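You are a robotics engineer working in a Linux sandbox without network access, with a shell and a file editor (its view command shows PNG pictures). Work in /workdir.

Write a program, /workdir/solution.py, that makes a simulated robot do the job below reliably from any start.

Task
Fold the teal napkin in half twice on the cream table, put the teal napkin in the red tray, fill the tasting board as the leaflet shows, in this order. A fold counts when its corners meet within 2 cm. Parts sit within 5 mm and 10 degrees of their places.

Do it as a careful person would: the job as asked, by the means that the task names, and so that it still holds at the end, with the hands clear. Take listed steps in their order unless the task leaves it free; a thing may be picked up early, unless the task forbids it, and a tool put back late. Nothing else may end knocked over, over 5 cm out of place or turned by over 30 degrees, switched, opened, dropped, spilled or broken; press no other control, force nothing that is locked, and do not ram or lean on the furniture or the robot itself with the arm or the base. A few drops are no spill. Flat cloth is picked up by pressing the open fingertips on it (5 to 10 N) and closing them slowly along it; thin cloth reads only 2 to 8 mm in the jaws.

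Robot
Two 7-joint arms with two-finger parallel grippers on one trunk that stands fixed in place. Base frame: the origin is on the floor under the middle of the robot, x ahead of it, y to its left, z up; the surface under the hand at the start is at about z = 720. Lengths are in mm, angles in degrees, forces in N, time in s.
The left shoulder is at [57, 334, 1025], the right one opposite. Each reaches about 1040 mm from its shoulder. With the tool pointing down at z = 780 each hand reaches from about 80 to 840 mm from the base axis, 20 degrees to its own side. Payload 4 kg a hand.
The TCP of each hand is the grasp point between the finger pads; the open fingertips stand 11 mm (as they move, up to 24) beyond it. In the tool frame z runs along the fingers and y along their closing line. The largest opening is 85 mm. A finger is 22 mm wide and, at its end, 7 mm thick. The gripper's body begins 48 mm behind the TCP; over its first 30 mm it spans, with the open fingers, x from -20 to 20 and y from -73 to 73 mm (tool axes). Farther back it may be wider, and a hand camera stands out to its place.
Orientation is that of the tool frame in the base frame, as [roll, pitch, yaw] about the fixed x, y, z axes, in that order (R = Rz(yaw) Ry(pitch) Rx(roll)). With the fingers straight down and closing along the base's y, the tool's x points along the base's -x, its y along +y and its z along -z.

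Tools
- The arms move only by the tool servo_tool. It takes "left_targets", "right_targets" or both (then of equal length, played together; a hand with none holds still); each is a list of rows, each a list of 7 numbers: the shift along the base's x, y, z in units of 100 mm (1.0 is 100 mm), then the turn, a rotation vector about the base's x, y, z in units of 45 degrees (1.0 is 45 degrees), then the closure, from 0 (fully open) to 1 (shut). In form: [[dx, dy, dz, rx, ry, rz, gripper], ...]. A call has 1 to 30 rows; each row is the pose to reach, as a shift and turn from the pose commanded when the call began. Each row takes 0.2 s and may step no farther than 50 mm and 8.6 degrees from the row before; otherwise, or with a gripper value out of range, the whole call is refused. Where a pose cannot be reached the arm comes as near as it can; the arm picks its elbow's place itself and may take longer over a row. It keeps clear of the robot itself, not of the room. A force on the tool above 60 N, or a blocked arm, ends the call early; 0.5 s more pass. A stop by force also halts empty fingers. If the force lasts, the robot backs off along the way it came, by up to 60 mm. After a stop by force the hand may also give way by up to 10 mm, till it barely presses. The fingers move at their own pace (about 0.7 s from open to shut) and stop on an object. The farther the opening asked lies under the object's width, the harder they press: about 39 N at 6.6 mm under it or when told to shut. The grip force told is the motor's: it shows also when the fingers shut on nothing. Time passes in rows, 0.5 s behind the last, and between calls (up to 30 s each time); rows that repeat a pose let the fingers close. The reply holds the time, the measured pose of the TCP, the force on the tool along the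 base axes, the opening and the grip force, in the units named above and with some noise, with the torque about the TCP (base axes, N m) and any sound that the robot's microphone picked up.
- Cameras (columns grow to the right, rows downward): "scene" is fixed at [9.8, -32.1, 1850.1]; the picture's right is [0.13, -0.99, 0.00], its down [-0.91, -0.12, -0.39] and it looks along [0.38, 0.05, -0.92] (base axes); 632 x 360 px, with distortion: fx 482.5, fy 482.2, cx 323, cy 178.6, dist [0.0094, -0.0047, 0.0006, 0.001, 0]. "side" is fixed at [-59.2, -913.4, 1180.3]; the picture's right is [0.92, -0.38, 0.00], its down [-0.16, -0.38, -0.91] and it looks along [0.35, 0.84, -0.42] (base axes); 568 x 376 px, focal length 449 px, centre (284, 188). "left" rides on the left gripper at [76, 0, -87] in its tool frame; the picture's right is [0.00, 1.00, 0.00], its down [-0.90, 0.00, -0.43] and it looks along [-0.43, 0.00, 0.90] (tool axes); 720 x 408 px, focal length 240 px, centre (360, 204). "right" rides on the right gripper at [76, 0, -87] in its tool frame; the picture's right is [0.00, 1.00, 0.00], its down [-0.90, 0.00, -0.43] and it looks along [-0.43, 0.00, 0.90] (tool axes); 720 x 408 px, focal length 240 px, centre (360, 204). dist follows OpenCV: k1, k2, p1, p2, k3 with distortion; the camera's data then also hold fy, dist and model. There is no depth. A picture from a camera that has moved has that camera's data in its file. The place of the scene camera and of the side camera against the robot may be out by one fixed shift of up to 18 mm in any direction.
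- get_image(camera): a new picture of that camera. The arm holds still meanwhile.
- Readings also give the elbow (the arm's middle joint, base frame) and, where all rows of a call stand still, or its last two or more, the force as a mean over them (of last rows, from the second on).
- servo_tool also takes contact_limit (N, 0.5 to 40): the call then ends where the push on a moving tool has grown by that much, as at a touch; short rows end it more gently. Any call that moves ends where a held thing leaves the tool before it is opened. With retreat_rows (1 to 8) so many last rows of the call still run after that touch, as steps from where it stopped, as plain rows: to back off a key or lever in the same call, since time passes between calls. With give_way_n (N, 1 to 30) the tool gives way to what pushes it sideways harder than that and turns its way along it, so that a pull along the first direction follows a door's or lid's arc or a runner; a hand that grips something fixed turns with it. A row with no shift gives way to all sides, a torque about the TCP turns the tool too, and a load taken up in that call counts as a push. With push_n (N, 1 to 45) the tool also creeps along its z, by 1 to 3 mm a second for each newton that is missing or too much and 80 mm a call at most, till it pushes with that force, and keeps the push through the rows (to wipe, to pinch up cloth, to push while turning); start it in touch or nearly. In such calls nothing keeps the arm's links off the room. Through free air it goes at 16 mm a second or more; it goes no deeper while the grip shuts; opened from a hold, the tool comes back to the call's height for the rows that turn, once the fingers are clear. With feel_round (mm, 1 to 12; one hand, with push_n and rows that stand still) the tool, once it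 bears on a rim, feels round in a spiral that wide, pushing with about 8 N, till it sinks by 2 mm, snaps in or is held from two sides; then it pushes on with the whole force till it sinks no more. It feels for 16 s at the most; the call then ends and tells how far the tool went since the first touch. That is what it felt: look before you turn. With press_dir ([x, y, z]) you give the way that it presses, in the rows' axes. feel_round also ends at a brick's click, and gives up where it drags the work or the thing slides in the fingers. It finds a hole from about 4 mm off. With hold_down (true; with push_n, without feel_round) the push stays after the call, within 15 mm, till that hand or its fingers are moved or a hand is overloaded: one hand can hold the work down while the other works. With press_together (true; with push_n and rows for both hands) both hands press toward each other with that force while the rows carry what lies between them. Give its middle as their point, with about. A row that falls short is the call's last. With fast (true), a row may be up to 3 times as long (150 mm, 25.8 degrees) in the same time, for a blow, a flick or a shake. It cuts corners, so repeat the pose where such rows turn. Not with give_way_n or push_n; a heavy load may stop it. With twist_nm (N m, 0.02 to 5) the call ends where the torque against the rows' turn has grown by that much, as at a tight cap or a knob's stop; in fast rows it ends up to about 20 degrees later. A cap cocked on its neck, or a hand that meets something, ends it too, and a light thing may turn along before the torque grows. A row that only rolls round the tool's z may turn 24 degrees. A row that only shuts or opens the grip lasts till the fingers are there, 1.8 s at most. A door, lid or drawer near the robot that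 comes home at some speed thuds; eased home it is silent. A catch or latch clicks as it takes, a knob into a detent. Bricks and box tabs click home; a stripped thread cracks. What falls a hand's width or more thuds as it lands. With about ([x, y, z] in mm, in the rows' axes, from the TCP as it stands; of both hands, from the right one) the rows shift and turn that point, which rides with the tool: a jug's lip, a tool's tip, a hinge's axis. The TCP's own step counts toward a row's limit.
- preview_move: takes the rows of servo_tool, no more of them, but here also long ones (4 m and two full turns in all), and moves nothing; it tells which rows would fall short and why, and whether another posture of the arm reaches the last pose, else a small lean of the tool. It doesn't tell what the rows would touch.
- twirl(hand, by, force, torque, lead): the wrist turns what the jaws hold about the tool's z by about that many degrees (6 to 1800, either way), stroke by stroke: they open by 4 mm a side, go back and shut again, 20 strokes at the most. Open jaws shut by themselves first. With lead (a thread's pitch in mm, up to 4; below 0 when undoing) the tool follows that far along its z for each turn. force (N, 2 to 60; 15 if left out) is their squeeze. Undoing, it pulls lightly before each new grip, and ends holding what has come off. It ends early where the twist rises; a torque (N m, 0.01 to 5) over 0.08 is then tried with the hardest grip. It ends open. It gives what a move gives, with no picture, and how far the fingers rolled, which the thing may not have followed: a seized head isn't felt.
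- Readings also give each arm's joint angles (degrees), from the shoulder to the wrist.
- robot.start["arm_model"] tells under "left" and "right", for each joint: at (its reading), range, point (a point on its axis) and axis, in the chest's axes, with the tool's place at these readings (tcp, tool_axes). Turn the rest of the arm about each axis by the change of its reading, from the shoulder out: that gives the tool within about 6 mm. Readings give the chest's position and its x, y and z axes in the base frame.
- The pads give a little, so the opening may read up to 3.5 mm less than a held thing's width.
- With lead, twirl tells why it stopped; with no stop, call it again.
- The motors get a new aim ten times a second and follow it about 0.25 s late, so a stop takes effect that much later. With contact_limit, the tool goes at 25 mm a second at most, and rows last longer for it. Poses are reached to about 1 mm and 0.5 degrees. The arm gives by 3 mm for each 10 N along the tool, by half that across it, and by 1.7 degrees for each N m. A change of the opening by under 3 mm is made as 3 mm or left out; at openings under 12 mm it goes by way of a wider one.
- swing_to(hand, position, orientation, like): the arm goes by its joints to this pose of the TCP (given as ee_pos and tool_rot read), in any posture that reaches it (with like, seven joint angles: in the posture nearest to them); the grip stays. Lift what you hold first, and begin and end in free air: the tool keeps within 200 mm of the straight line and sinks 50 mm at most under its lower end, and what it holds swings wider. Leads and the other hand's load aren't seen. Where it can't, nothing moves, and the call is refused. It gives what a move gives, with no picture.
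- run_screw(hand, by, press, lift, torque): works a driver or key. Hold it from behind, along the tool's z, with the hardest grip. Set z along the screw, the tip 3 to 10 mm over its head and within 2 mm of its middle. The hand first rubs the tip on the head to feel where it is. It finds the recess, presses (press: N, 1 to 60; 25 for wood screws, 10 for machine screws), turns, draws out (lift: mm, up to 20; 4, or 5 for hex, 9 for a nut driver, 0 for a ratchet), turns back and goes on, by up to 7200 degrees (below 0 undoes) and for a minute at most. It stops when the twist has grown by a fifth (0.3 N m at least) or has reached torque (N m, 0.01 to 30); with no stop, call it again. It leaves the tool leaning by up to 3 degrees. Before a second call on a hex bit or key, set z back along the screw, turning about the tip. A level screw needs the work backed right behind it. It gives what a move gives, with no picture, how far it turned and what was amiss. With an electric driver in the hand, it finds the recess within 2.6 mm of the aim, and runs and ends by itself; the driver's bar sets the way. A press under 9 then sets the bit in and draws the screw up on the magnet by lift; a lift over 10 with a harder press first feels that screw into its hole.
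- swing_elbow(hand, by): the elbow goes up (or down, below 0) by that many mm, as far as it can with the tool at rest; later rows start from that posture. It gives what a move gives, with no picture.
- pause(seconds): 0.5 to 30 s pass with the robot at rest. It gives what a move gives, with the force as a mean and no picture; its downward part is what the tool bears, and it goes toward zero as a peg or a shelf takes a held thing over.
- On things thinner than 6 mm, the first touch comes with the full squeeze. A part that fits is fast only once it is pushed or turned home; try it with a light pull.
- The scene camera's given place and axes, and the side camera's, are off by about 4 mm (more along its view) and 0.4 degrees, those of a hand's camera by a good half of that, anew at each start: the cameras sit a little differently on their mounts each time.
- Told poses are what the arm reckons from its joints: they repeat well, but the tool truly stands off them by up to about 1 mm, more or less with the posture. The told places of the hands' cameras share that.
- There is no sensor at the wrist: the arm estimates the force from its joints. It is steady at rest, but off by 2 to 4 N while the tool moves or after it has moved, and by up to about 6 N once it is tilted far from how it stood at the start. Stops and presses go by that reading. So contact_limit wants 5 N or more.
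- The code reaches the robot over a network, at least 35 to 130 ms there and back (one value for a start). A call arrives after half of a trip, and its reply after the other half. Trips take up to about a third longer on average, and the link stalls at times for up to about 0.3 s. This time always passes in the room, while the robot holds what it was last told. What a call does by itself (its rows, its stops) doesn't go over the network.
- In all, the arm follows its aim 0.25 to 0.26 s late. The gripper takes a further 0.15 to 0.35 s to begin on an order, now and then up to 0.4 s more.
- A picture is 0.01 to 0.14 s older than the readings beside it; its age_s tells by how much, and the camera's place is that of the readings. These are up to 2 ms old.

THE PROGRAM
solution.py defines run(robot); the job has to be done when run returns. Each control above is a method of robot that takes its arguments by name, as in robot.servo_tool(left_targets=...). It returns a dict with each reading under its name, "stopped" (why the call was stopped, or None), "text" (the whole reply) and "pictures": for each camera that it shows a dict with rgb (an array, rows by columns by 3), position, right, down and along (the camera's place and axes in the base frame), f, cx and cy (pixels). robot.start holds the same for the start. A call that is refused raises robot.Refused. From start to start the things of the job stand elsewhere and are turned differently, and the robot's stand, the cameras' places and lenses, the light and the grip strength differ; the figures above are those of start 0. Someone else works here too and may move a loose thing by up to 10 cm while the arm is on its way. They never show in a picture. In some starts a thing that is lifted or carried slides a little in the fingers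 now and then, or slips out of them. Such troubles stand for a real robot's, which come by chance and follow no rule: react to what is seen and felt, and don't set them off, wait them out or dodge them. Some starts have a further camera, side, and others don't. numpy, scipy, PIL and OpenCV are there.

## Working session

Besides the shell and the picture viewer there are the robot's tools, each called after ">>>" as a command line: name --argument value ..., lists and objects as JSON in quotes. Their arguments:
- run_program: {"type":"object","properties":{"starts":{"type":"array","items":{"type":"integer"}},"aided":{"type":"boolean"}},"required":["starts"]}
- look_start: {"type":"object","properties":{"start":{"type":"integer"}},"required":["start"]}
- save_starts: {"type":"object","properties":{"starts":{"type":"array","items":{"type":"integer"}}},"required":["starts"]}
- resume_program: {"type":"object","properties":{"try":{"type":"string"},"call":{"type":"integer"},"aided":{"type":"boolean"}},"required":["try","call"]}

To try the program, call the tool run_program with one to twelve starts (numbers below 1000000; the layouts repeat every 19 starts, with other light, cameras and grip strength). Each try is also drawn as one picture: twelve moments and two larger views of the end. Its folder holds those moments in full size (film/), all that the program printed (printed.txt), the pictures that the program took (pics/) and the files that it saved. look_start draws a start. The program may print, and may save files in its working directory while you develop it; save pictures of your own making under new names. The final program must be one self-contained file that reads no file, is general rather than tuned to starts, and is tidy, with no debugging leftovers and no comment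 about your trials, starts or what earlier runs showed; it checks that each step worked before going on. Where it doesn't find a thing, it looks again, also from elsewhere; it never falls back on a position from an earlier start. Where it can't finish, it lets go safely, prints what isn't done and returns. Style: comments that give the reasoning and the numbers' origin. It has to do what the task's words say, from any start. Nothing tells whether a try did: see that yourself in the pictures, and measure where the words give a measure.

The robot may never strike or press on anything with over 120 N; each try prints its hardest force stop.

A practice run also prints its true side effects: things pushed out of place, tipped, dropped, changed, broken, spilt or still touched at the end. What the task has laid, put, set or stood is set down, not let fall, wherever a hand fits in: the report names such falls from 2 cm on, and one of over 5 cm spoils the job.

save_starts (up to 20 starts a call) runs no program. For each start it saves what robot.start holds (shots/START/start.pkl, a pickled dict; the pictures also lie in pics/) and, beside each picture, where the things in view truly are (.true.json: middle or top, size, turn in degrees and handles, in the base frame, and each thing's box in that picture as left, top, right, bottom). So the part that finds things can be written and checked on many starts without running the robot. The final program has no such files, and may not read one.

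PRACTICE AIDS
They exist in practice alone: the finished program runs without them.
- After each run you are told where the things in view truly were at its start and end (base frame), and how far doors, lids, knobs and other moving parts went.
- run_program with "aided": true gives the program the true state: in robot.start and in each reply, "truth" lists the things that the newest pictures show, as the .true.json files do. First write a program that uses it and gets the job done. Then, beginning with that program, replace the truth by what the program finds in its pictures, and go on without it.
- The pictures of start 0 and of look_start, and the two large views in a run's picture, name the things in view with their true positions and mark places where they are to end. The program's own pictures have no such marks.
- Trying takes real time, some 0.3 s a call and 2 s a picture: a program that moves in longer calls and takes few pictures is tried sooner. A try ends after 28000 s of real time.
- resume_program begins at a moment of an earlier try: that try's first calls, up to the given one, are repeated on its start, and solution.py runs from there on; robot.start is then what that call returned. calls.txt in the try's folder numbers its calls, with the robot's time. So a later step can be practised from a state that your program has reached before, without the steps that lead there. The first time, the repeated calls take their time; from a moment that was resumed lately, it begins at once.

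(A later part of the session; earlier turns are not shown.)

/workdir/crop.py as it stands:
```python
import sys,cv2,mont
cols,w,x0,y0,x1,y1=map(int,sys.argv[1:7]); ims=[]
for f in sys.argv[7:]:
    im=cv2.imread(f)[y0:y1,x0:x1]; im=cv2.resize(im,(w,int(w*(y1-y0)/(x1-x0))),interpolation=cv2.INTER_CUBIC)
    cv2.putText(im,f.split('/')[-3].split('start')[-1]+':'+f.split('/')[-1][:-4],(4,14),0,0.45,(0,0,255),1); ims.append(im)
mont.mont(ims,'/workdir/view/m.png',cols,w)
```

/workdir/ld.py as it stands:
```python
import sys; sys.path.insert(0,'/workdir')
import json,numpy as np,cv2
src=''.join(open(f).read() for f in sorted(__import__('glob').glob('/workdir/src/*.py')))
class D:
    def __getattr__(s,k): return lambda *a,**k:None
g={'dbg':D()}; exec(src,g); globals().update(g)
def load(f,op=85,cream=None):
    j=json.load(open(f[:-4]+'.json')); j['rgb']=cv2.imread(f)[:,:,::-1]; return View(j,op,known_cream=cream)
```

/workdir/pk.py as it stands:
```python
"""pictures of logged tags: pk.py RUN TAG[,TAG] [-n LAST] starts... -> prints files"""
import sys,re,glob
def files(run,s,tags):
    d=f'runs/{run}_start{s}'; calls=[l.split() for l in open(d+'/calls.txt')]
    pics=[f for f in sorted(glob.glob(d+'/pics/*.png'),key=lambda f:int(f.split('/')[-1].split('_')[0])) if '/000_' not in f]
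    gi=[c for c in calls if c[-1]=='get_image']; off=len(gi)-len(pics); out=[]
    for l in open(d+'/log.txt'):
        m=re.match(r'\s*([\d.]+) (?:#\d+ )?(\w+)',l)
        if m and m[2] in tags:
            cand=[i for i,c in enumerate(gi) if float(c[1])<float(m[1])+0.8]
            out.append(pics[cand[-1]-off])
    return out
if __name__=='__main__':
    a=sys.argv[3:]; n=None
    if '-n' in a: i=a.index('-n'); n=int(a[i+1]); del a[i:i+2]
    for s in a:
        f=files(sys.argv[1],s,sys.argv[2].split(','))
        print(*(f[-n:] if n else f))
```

>>> run_program --starts '[113]' --aided true

```text
start 113: the program ran to its end; ended at 7 s after 1 calls; force stops 0; side effects: none; picture: runs/076_start113/film.png
truly, at the start (base frame, mm): teal napkin middle [452.0, -35.0, 738.0], its own corners [[484.0, 67.0, 721.0], [494.0, -45.0, 721.0], [479.0, -130.0, 721.0], [398.0, -30.0, 721.0]], 23% lying open; cream table top [555.0, -50.0, 720.0], turned -90.0 degrees; red tray top [596.0, -350.0, 724.0], turned -66.0 degrees; vanilla taster middle [418.0, 81.0, 750.0], turned 39.0 degrees; wafer roll middle [587.0, 377.0, 762.0], turned -90.0 degrees; gelato spoon middle [586.0, 257.0, 771.0], turned -90.0 degrees; strawberry taster middle [518.0, 446.0, 750.0], turned 93.0 degrees; wafer roll middle [586.0, 337.0, 762.0], turned -90.0 degrees; gelato spoon middle [585.0, 217.0, 771.0], turned -90.0 degrees; chocolate taster middle [504.0, 366.0, 750.0], turned 1.0 degrees; wafer roll middle [586.0, 297.0, 762.0], turned -90.0 degrees; gelato spoon middle [585.0, 177.0, 771.0], turned -90.0 degrees; table number middle [585.0, 137.0, 771.0], turned -90.0 degrees; garnish rack middle [586.0, 257.0, 734.0], turned -90.0 degrees; tasting leaflet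 middle [744.0, 374.0, 853.0], turned -90.0 degrees; tasting board middle [380.0, 275.0, 730.0], turned -90.0 degrees
truly, at the end (base frame, mm): teal napkin middle [452.0, -35.0, 738.0], its own corners [[484.0, 67.0, 721.0], [494.0, -45.0, 721.0], [479.0, -130.0, 721.0], [398.0, -30.0, 721.0]], 23% lying open; cream table top [555.0, -50.0, 720.0], turned -90.0 degrees; red tray top [596.0, -350.0, 724.0], turned -66.0 degrees; vanilla taster middle [418.0, 81.0, 750.0], turned 39.0 degrees; wafer roll middle [587.0, 377.0, 762.0], turned -90.0 degrees; gelato spoon middle [586.0, 257.0, 771.0], turned -90.0 degrees; strawberry taster middle [518.0, 446.0, 750.0], turned 93.0 degrees; wafer roll middle [586.0, 337.0, 762.0], turned -90.0 degrees; gelato spoon middle [585.0, 217.0, 771.0], turned -90.0 degrees; chocolate taster middle [504.0, 366.0, 750.0], turned 1.0 degrees; wafer roll middle [586.0, 297.0, 762.0], turned -90.0 degrees; gelato spoon middle [585.0, 177.0, 771.0], turned -90.0 degrees; table number middle [585.0, 137.0, 771.0], turned -90.0 degrees; garnish rack middle [586.0, 257.0, 734.0], turned -90.0 degrees; tasting leaflet middle [744.0, 374.0, 853.0], turned -90.0 degrees; tasting board middle [380.0, 275.0, 730.0], turned -90.0 degrees
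```

```bash
cd /workdir; tail runs/07[56]*/log.txt; cp /tmp/sol074.py solution.py
```

```text
==> runs/075_start112/log.txt <==
begin 14:43:52
end 14:43:56

==> runs/076_start113/log.txt <==
begin 14:44:41
end 14:44:46
```

```bash
cd /workdir; python3 crop.py 4 480 290 160 430 280 $(python3 pk.py 074 ironed -n 3 3864 3872 | tr '\n' ' ') $(python3 pk.py 074 pinched 3862 3863 3872 | tr '\n' ' '); cp view/m.png view/a.png; timeout 100 python3 mesh.py
```

```text
68
8 7.47 | 9 0.24 | 10 -10.19 | 11 -16.37 | 12 -16.41 | 13 -11.96 | 14 -9.87 | 15 -4.28 | 16 0.02 | 17 4.7 | 18 7.75 | 19 10.06 | 20 8.83 | 21 7.83 | 22 5.33 | 23 1.67 | 24 -2.67 | 25 -4.84 | 26 -6.53 | 27 -7.28 | 28 -6.28 | 29 -4.87 | 30 -2.33 | 31 0.23 | 32 2.51 | 
```

View /workdir/view/a.png

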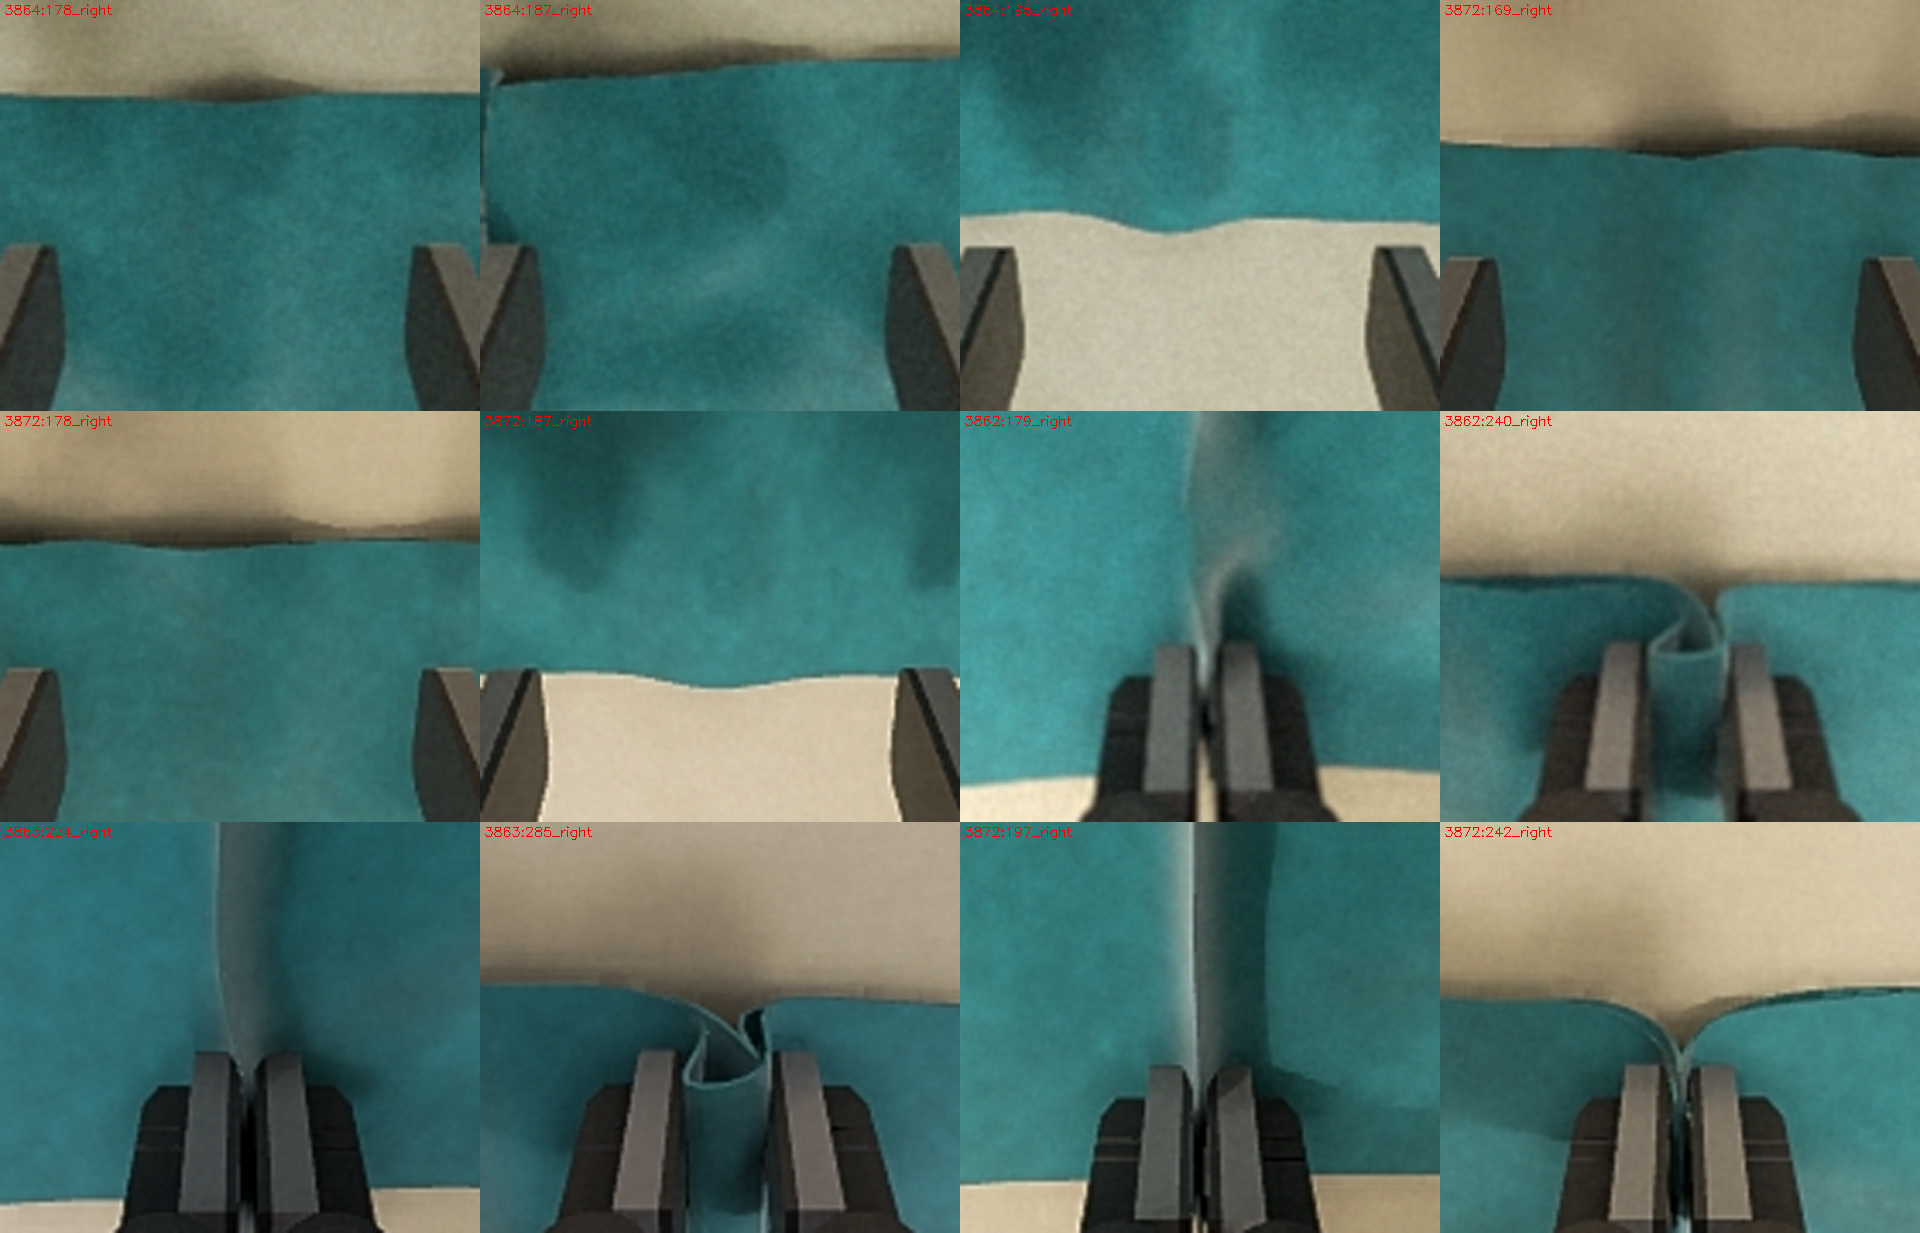

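```bash
cd /workdir; for s in 3863 3868 3871 3869; do echo == $s; awk '/CHECK (second|first)/{c++} /SETBACK the corners/{on=1} on' runs/074_start$s/log.txt | grep -v "wad\|^    area" | cut -c1-170 | head -60; done; sed -n 1,242p src/b_room.py | grep -n "def \|class "
```

```text
== 3863
SETBACK the corners of the second fold do not meet
613.3 #265 look [[342, -94, 721], [353, -94, 723], [291, 22, 724], [292, 12, 722]] d 11 132 10 117 x 127 122 top 750.0 open 0.31
  pinch right [354.4 -83.2 744.9] -136 [0. 0.] op 34.0 w 2.0 21.9
631.6 #274 hang [[445, 66, 1162], [447, 78, 1152], [406, 29, 873], [394, 60, 861]] d 16 286 35 305 x 294 296 top 1162.0 open 0.12
642.7 #278 fan [[445, -380, 784], [446, -369, 772], [429, -158, 722], [436, -151, 720]] d 16 218 10 238 x 231 224 top 784.0 open 0.29
SETBACK the first grip was not on a corner
656.8 #284 look [[611, -182, 760], [590, -170, 746], [463, -177, 725], [445, -166, 720]] d 28 129 22 171 x 152 147 top 760.0 open 0.28
    again l 85.0/0 r 4.3/5
    again l 85.0/0 r 6.2/3
    again l 85.0/0 r 3.1/7
  pinch right [ 616.7 -144.6  746.3] -179 [0. 0.] op 34.0 w 2.7 5.1
701.0 #297 hang [[430, 95, 1156], [432, 96, 1166], [395, 62, 890], [409, 113, 878]] d 10 281 54 279 x 270 289 top 1179.0 open 0.11
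712.3 #301 fan [[430, -348, 776], [429, -344, 785], [396, -151, 721], [427, -115, 731]] d 10 206 49 237 x 207 235 top 801.0 open 0.3
SETBACK the first grip was not on a corner
731.6 #308 look [[569, -126, 747], [567, -127, 752], [412, -202, 721], [422, -153, 729]] d 5 175 51 151 x 176 149 top 766.0 open 0.31
LIMIT
== 3868
SETBACK the corners of the second fold do not meet
555.0 #252 look [[349, -220, 721], [366, -223, 721], [385, -241, 724], [349, -215, 721]] d 17 26 45 5 x 42 19 top 741.0 open 0.28
  pinch right [ 364.7 -204.5  746.1] -139 [0. 0.] op 34.0 w 0.0 36.3
  pinch right [ 362.1 -186.6  745.1] -137 [ 0. -0.] op 44.0 w 2.3 30.3
  pinch right [ 362.  -198.4  746.2] -137 [-0. -0.] op 36.0 w 1.7 36.9
600.3 #278 hang [[448, 33, 760], [427, 5, 855], [453, -52, 1126], [412, -27, 914]] d 101 278 217 169 x 376 69 top 1158.0 open 0.12
611.4 #282 fan [[477, -58, 732], [429, -202, 721], [435, -490, 750], [406, -286, 721]] d 152 290 208 239 x 434 87 top 785.0 open 0.46
  pinch left [486.1 -71.1 745. ] 102 [-0.  0.] op 34.0 w 2.0 36.9
  tip span 398
630.8 #291 hang [[260, 18, 1019], [255, -156, 797], [258, -413, 980], [250, -211, 825]] d 282 316 255 300 x 433 62 top 1024.0 open 0.16
647.0 #296 tent [[635, 24, 735], [424, -163, 730], [611, -416, 742], [462, -217, 734]] d 282 315 249 297 x 441 66 top 769.0 open 0.53
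  pinch left [ 457.2 -176.7  743.4] 169 [ 0. -0.] op 46.0 w 2.0 28.7
  flat False -1.0
665.3 #306 hang [[731, -9, 752], [683, -1, 1039], [683, -277, 1010], [736, -157, 822]] d 291 278 229 164 x 375 272 top 1046.0 open 0.18
670.9 #308 trailed [[619, 19, 721], [320, -2, 743], [318, -281, 721], [566, -148, 733]] d 301 280 282 176 x 425 286 top 743.0 open 0.75
692.1 #319 look [[623, 12, 721], [318, 19, 721], [295, -257, 729], [561, -152, 733]] d 305 277 286 176 x 424 297 top 740.0 open 0.78
  pinch right [599.   -7.8 743.1] -137 [0. 0.] op 46.0 w 2.0 36.4
    again l 2.0/20 r 2.0/37
  pinch left [351.4   4.3 743.3] 131 [-0.  0.] op 46.0 w 2.0 19.6
  flat True 1.0
738.7 #336 hang [[274, -287, 1071], [276, 3, 1079], [239, 1, 783], [200, -269, 829]] d 290 298 277 254 x 409 377 top 1082.0 open 0.12
745.1 #338 trailed [[620, -287, 734], [622, 4, 741], [336, 36, 721], [330, -276, 721]] d 291 288 312 290 x 430 405 top 744.0 open 0.88
769.3 #349 look [[611, -329, 721], [664, -30, 721], [358, 12, 721], [381, -295, 721]] d 304 309 308 232 x 425 388 top 750.0 open 0.85
LIMIT
== 3871
SETBACK the corners of the second fold do not meet
736.6 #318 look [[346, -212, 721], [356, -228, 724], [341, -213, 728], [340, -206, 728]] d 19 22 7 11 x 9 27 top 738.0 open 0.27
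LIMIT
== 3869
SETBACK the corners of the first fold do not meet
499.0 #212 look [[395, 118, 721], [387, 84, 721], [432, -225, 722], [355, -189, 724]] d 35 312 85 310 x 345 275 top 735.0 open 0.56
  pinch right [ 522.1 -192.2  743.4] -42 [-0.  0.] op 46.0 w 2.0 31.7
  pinch left [525.9  61.3 743.3] 215 [-0.  0.] op 46.0 w 1.6 31.3
  flat True 1.0
534.7 #228 hang [[161, 104, 974], [197, 69, 901], [217, -229, 973], [158, -189, 946]] d 89 307 76 294 x 338 265 top 1088.0 open 0.21
542.5 #231 trailed [[484, 118, 721], [431, 64, 726], [501, -240, 723], [469, -134, 721]] d 76 312 111 252 x 358 202 top 750.0 open 0.49
567.4 #244 look [[473, 113, 721], [429, 55, 727], [502, -249, 722], [468, -139, 721]] d 73 313 115 252 x 363 198 top 750.0 open 0.53
  pinch right [481.6  96.8 744.5] -60 [0. 0.] op 34.0 w 2.0 31.8
590.9 #254 hang [[445, 29, 1163], [373, 117, 894], [440, 77, 765], [426, 28, 892]] d 292 151 137 272 x 401 104 top 1164.0 open 0.1
602.2 #258 fan [[445, -416, 784], [399, -170, 721], [441, -8, 724], [450, -153, 721]] d 258 167 145 270 x 412 54 top 784.0 open 0.39
  pinch left [472.2 -76.5 742.7] 217 [-0. -0.] op 46.0 w 2.0 31.3
  hem 1 [74. 99.] span 329
624.1 #266 hang [[175, -291, 1031], [192, -52, 845], [191, 72, 969], [166, -20, 892]] d 303 175 123 305 x 369 63 top 1037.0 open 0.23
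637.6 #271 tent [[528, -289, 748], [342, -43, 721], [509, 110, 727], [405, -18, 721]] d 310 227 165 299 x 400 68 top 748.0 open 0.39
STOP servo_tool stopped in row 6 (left hand): the held thing left the tool; the commanded pose is now the measured one
    again l 2.0/32 r 2.0/32
  pinch left [376.6 -54.9 742.9] 170 [ 0. -0.] op 46.0 w 2.0 31.6
  flat False -1.0
657.9 #282 hang [[661, -208, 1046], [671, 91, 1049], [707, 122, 799], [659, -164, 770]] d 299 254 291 279 x 415 378 top 1052.0 open 0.13
663.6 #284 trailed [[297, -209, 740], [309, 90, 746], [582, 113, 725], [578, -184, 721]] d 299 275 297 283 x 430 385 top 746.0 open 0.88
689.8 #296 look [[297, -211, 724], [283, 94, 722], [582, 112, 725], [578, -184, 721]] d 305 300 296 282 x 431 405 top 735.0 open 0.94
  smooth right 93 12.8
705.2 #303 look [[302, -224, 725], [298, 80, 721], [603, 91, 725], [598, -206, 721]] d 304 305 297 297 x 436 414 top 727.0 open 0.99
LIMIT
10:class Box:
13:    def __init__(self, centre, yaw, size, height, radius=0.0):
18:    def axes(self):
21:    def place(self, local):
24:    def local(self, xy):
27:    def corners(self):
30:    def nearest(self, xy):
33:    def grown(self, by):
37:    def distance(self, points):
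48:def hand_balls(pose):
61:def hands_gap(one, other):
66:class Room:
69:    def __init__(self):
75:    def near_edge(self):
79:    def rack_pegs(self):
83:    def leaflet_steps(self):
88:    def solids(self, without=()):
102:    def floor(self, places):
108:    def gap(self, points, without=()):
111:    def hand_gap(self, pose, without=()):
117:class Job:
120:    def __init__(self, arms, room):
125:    def leaning(self, hand, point, beyond, yaw, opening, level=False):
140:    def fingertips_at(self, hand, point, yaw, opening, level=False):
143:    def in_reach(self, hand, pose):
149:    def camera_over(self, hand, xy, height, yaw):
154:    def gap(self, hand, pose, without=()):
158:    def route(self, hand, goal, without=()):
176:    def travel(self, hand, goal, without=()):
185:    def go(self, ways, **options):
192:    def retry(action, recover, times=3):
203:    def lift(self, hand):
212:    def straighten(self, hand):
220:    def view(self, hand, xy, height, yaw):
236:    def park(self, hand):
```

```bash
cd /workdir; cat ed.py; sed -n 117,242p src/b_room.py; cat m1.py
```

```text
def sub(f,a,b,n=1):
    s=open(f).read(); assert a in s,(f,a); open(f,'w').write(s.replace(a,b) if n==0 else s.replace(a,b,n))
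def between(f,start,end,new):
    s=open(f).read(); i=s.index(start); j=s.index(end,i) if end else len(s); open(f,'w').write(s[:i]+new+s[j:])
class Job:
    """The arms, the room, and the moves that need both."""

    def __init__(self, arms, room):
        self.arms, self.room = arms, room
        self.loads = {}      # for a hand that carries a part: how far that hangs below the TCP, and its radius
        self.stuck = set()   # the hands that have failed to reach an aim since their arm was last straightened

    def leaning(self, hand, point, beyond, yaw, opening, level=False):
        """The pose that has `point` on its axis, `beyond` mm past the TCP, and leans only as far as reach needs.

        With `level` it leans about the closing line alone, so that both fingertips stay equally high.
        """
        way = unit(self.arms.overreach(hand, Pose(point + beyond * UP, yaw))[:2])
        if level:
            way = heading(yaw) * np.sign(heading(yaw) @ way)
        for degrees in range(0, 46, 3):
            pose = Pose(point, yaw, way * degrees, opening)
            pose.p = point - beyond * pose.axes[:, 2]
            if self.arms.reaches(hand, pose):
                break
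        return pose

    def fingertips_at(self, hand, point, yaw, opening, level=False):
        return self.leaning(hand, point, TIP, yaw, opening, level)

    def in_reach(self, hand, pose):
        """The pose, leaning about its fingertips if the arm could not reach it otherwise."""
        if self.arms.reaches(hand, pose):
            return pose
        return self.fingertips_at(hand, pose.p + TIP * pose.axes[:, 2], pose.yaw, pose.opening)

    def camera_over(self, hand, xy, height, yaw):
        """A pose whose camera is `height` above the table and has xy in the middle of what the fingers leave free."""
        # The camera is 76 mm to the side of the TCP and 87 mm above it; that middle is 9 degrees off the tool's axis.
        return self.leaning(hand, at(xy + (76 - 0.15 * height) * heading(yaw), TABLE), height - 87, yaw, FULL_OPEN)

    def gap(self, hand, pose, without=()):
        """A pose's clearance from the room and, less a margin, from the other hand."""
        return min(self.room.hand_gap(pose, without), hands_gap(pose, self.arms.pose(OTHER[hand])) - 20)

    def route(self, hand, goal, without=()):
        """The way up, across and down to `goal`, high enough for the hand and for its load."""
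        now, (below, load_radius) = self.arms.pose(hand), self.loads.get(hand, (0.0, 0.0))
        if hand in self.loads:
            goal = goal.but(opening=now.opening)
        start, end = now.but(p=at(now.p, 0), opening=goal.opening), goal.but(p=at(goal.p, 0))
        way = [start.towards(end, t) for t in np.linspace(0, 1, 25)]
        centres, radii = map(np.concatenate, zip(*map(hand_balls, way)))
        centres = np.concatenate([centres, [pose.p - below * UP for pose in way]])
        radii = np.concatenate([radii, np.full(len(way), load_radius)])
        height = max(now.p[2], goal.p[2])
        while height < 1080 and np.min(self.room.gap(centres + height * UP, without) - radii) < 15:
            height += 10
        start, end = (pose.shifted(height * UP) for pose in (start, end))
        if hand not in self.loads:
            start, end = (pose if self.arms.wrist_bend(hand, pose) < 105 else pose.but(lean=(0, 0)) for pose in (start, end))
        return [pose.shifted(-self.arms.overreach(hand, pose)) for pose in (start, end)] + [goal]

    def travel(self, hand, goal, without=()):
        """Goes to `goal`; if the other hand is idle and near the way, that one is parked first."""
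        start, end, goal = self.route(hand, goal, without)
        other = self.arms.pose(OTHER[hand])
        if OTHER[hand] not in self.loads and other.opening > 30 and other.p[2] > TABLE + 120:
            if min(hands_gap(pose, other) for pose in (start.towards(end, 0.5), end, goal)) < 70:
                self.park(OTHER[hand])
        self.go({hand: [start, end, goal]}, step=32 if hand in self.loads else 45)

    def go(self, ways, **options):
        stopped = self.arms.move(ways, **options)
        if stopped:
            self.stuck |= set(ways)
            raise Setback(stopped)

    @staticmethod
    def retry(action, recover, times=3):
        for attempt in range(times):
            try:
                if attempt:
                    recover()
                return action()
            except Setback as why:
                dbg.log('SETBACK', why)  #D
                reason = str(why)
        raise GiveUp(reason)

    def lift(self, hand):
        """Takes a hand straight up, out of whatever it was at; unless it has a load, it opens a little first."""
        now = self.arms.pose(hand)
        if hand not in self.loads:
            now.opening = min(max(self.arms.width(hand) + 15, now.opening), FULL_OPEN)
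            self.arms.move({hand: now}, rest=2)
        if now.p[2] < TABLE + 180:
            self.arms.move({hand: now.shifted(70 * UP)}, step=20)

    def straighten(self, hand):
        """Brings an arm that is in free air to its usual posture, with the elbow up."""
        side = 1 if hand == "left" else -1
        self.arms.call("swing_to", hand=hand, position=[340, side * 400 - 70, 1050], orientation=[180, 0, -90 * side],
                       like=[0, 20, -10, 90, 5, 70, 80])
        self.arms.unwrap_yaw(hand)
        self.stuck.discard(hand)

    def view(self, hand, xy, height, yaw):
        """A picture of a place from above; since it tells where it was taken, the arm need not get all the way."""
        # The first and third joints creep round against each other as the hand goes to and fro.
        if hand not in self.loads and abs(self.arms.reply[hand + "_joint angles"][0]) > 85:
            dbg.log('UNWIND', hand, self.arms.reply[hand + "_joint angles"])  #D
            self.park(hand)
            self.straighten(hand)
        while height < 450 and self.room.hand_gap(self.camera_over(hand, xy, height, yaw)) < 15:
            height += 20
        try:
            self.travel(hand, self.camera_over(hand, xy, height, yaw))
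        except Setback:
            if self.arms.pose(hand).p[2] < TABLE + 150:
                raise
        return self.arms.picture(hand)

    def park(self, hand):
        """Takes a hand up and to its own side, out of the other arm's way and of its camera's view."""
        side = 1 if hand == "left" else -1
        goal = Pose([340, side * 400 - 70, 1050], side * 90)
        if norm(self.arms.pose(hand).p - goal.p) > 20 and self.arms.move({hand: self.route(hand, goal)}, step=45):
            self.lift(hand)
            self.straighten(hand)
import sys,os; sys.path.insert(0,'/workdir'); os.makedirs('/tmp/mk_start0',exist_ok=True); os.chdir('/tmp/mk_start0')
import numpy as np, solution as S, mock, ds
O=dict(ni=S.Napkin.__init__,ji=S.Job.__init__,sl=S.Napkin.slide,ff=S.Parts.find_foot,lo=S.Parts.lower,gr=S.Parts.grasp,it=S.Napkin.iron)
for K in map(int,sys.argv[1:]):
    k=K%19; S.start_no=lambda:K; T=ds.full(k)
    print('start',K); open('log.txt','w'); S.dbg.a=None; m=mock.Mock(k); st={}; m.start['truth']=T
    def ini(s,job,t,c): O['ni'](s,job,t,c); st['n']=s
    def ji(s,a,r): O['ji'](s,a,r); st['room']=m.room=r
    S.Napkin.__init__=ini; S.Job.__init__=ji
    def match(views,room,name,centre,reach,yaw=0,turn=0):
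        if name in st['room'].things: return st['room'].things[name],1
        t=ds.named(T,S.dbg.NAMES.get(name,name+' taster')); size,h,r=S.SHAPES[name]
        if not t: return S.Box(st['room'].table.place((194,400)),0,size,h,r),1
        return S.Box(ds.pos(t[0]),S.wrap(t[0]['yaw'],90),size,h,r),1
    S.match=match; S.View.hole=lambda s,mouth,r,w=6:mouth; S.dbg.contrast=0; S.View.peg_end=lambda s,foot,r:foot; S.dbg.band=0; S.rate=lambda *a:np.ones(1); S.LAYER=0.5
    def grasp(s,pose,foot,w,*r,**k): m.part=w; O["gr"](s,pose,foot,w,*r,**k)
    def lower(s,mouth,turn,depth,f=7): return O['lo'](s,mouth,turn,min(depth,12),f)
    S.Parts.grasp=grasp; S.Parts.lower=lower
    heap=ds.pos(ds.named(T,'teal napkin')[0])[:2]+np.array([[0,110],[60,20],[50,-70],[-60,-80],[-70,30]])
    def render(fs):
        n=st.get('n')
        if n is None or n.spot is None: return heap
        sp=n.spot
        if 'first_fold' in fs or 'turn_lengthwise' in fs: st['tr']=st['room'].things['tray'].centre.round()
        if 'fan_out' in fs: st['p']=n.tips('right')[:2]+np.array([[0,0],[70,210],[80,320],[0,400],[-85,315],[-70,190]] if K>=3800 else [[0,0],[-80,200],[-80,260],[(90,-70)[K%2],405],[70,150]] if K%2==0 else [[0,0],[-70,150],[-70,405],[80,260],[80,200]])
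        elif 'tent' in fs and 'look_left' in fs:
            h=n.tips('right')[:2]; st['p']=h+np.array([[0,0],[-234,200],[-40,430],[0,390]])@sp.axes; st['flat']=1
        elif 'take_corner' in fs: pass
        elif 'square_up' in fs or 'first_fold' in fs: st['p']=sp.corners()
        elif 'spread' in fs: st['p']=sp.corners()+[[6,6],[0,0],[-6,-6],[0,0]] if st.get('flat') else st.get('p',heap)
        elif ('second_fold' in fs or 'turn_lengthwise' in fs) and 'fold' not in fs:
            st['p']=S.Box(n.centre,sp.yaw,(146,315),0).corners() if not st.get('slid') else S.Box(n.centre,0,(315,146),0).corners()
        elif n.spine is not None and 'into_tray' in fs and 'folded' in fs and st.get('ironed'): st['p']=S.Box(n.centre,S.bearing(n.spine),(150,150),0).corners()
        elif n.spine is not None: st['p']=S.Box(n.centre,S.bearing(n.spine),(150,150),0).corners()
        return st.get('p',heap)
    def slide(s,*a): O['sl'](s,*a); st['slid']=1
    S.Napkin.slide=slide; m.render=render
    S.run(m)
    t=st['room'].things['tray']; n=st['n']; print('   edge',round(st['room'].near_edge),'tray',t.centre.round(),round(t.yaw),'cleared',st.get('tr'))
    print('  ',[l.strip()[:90] for l in open('log.txt') if l.startswith(('spot','SETB','GIVE'))])
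```

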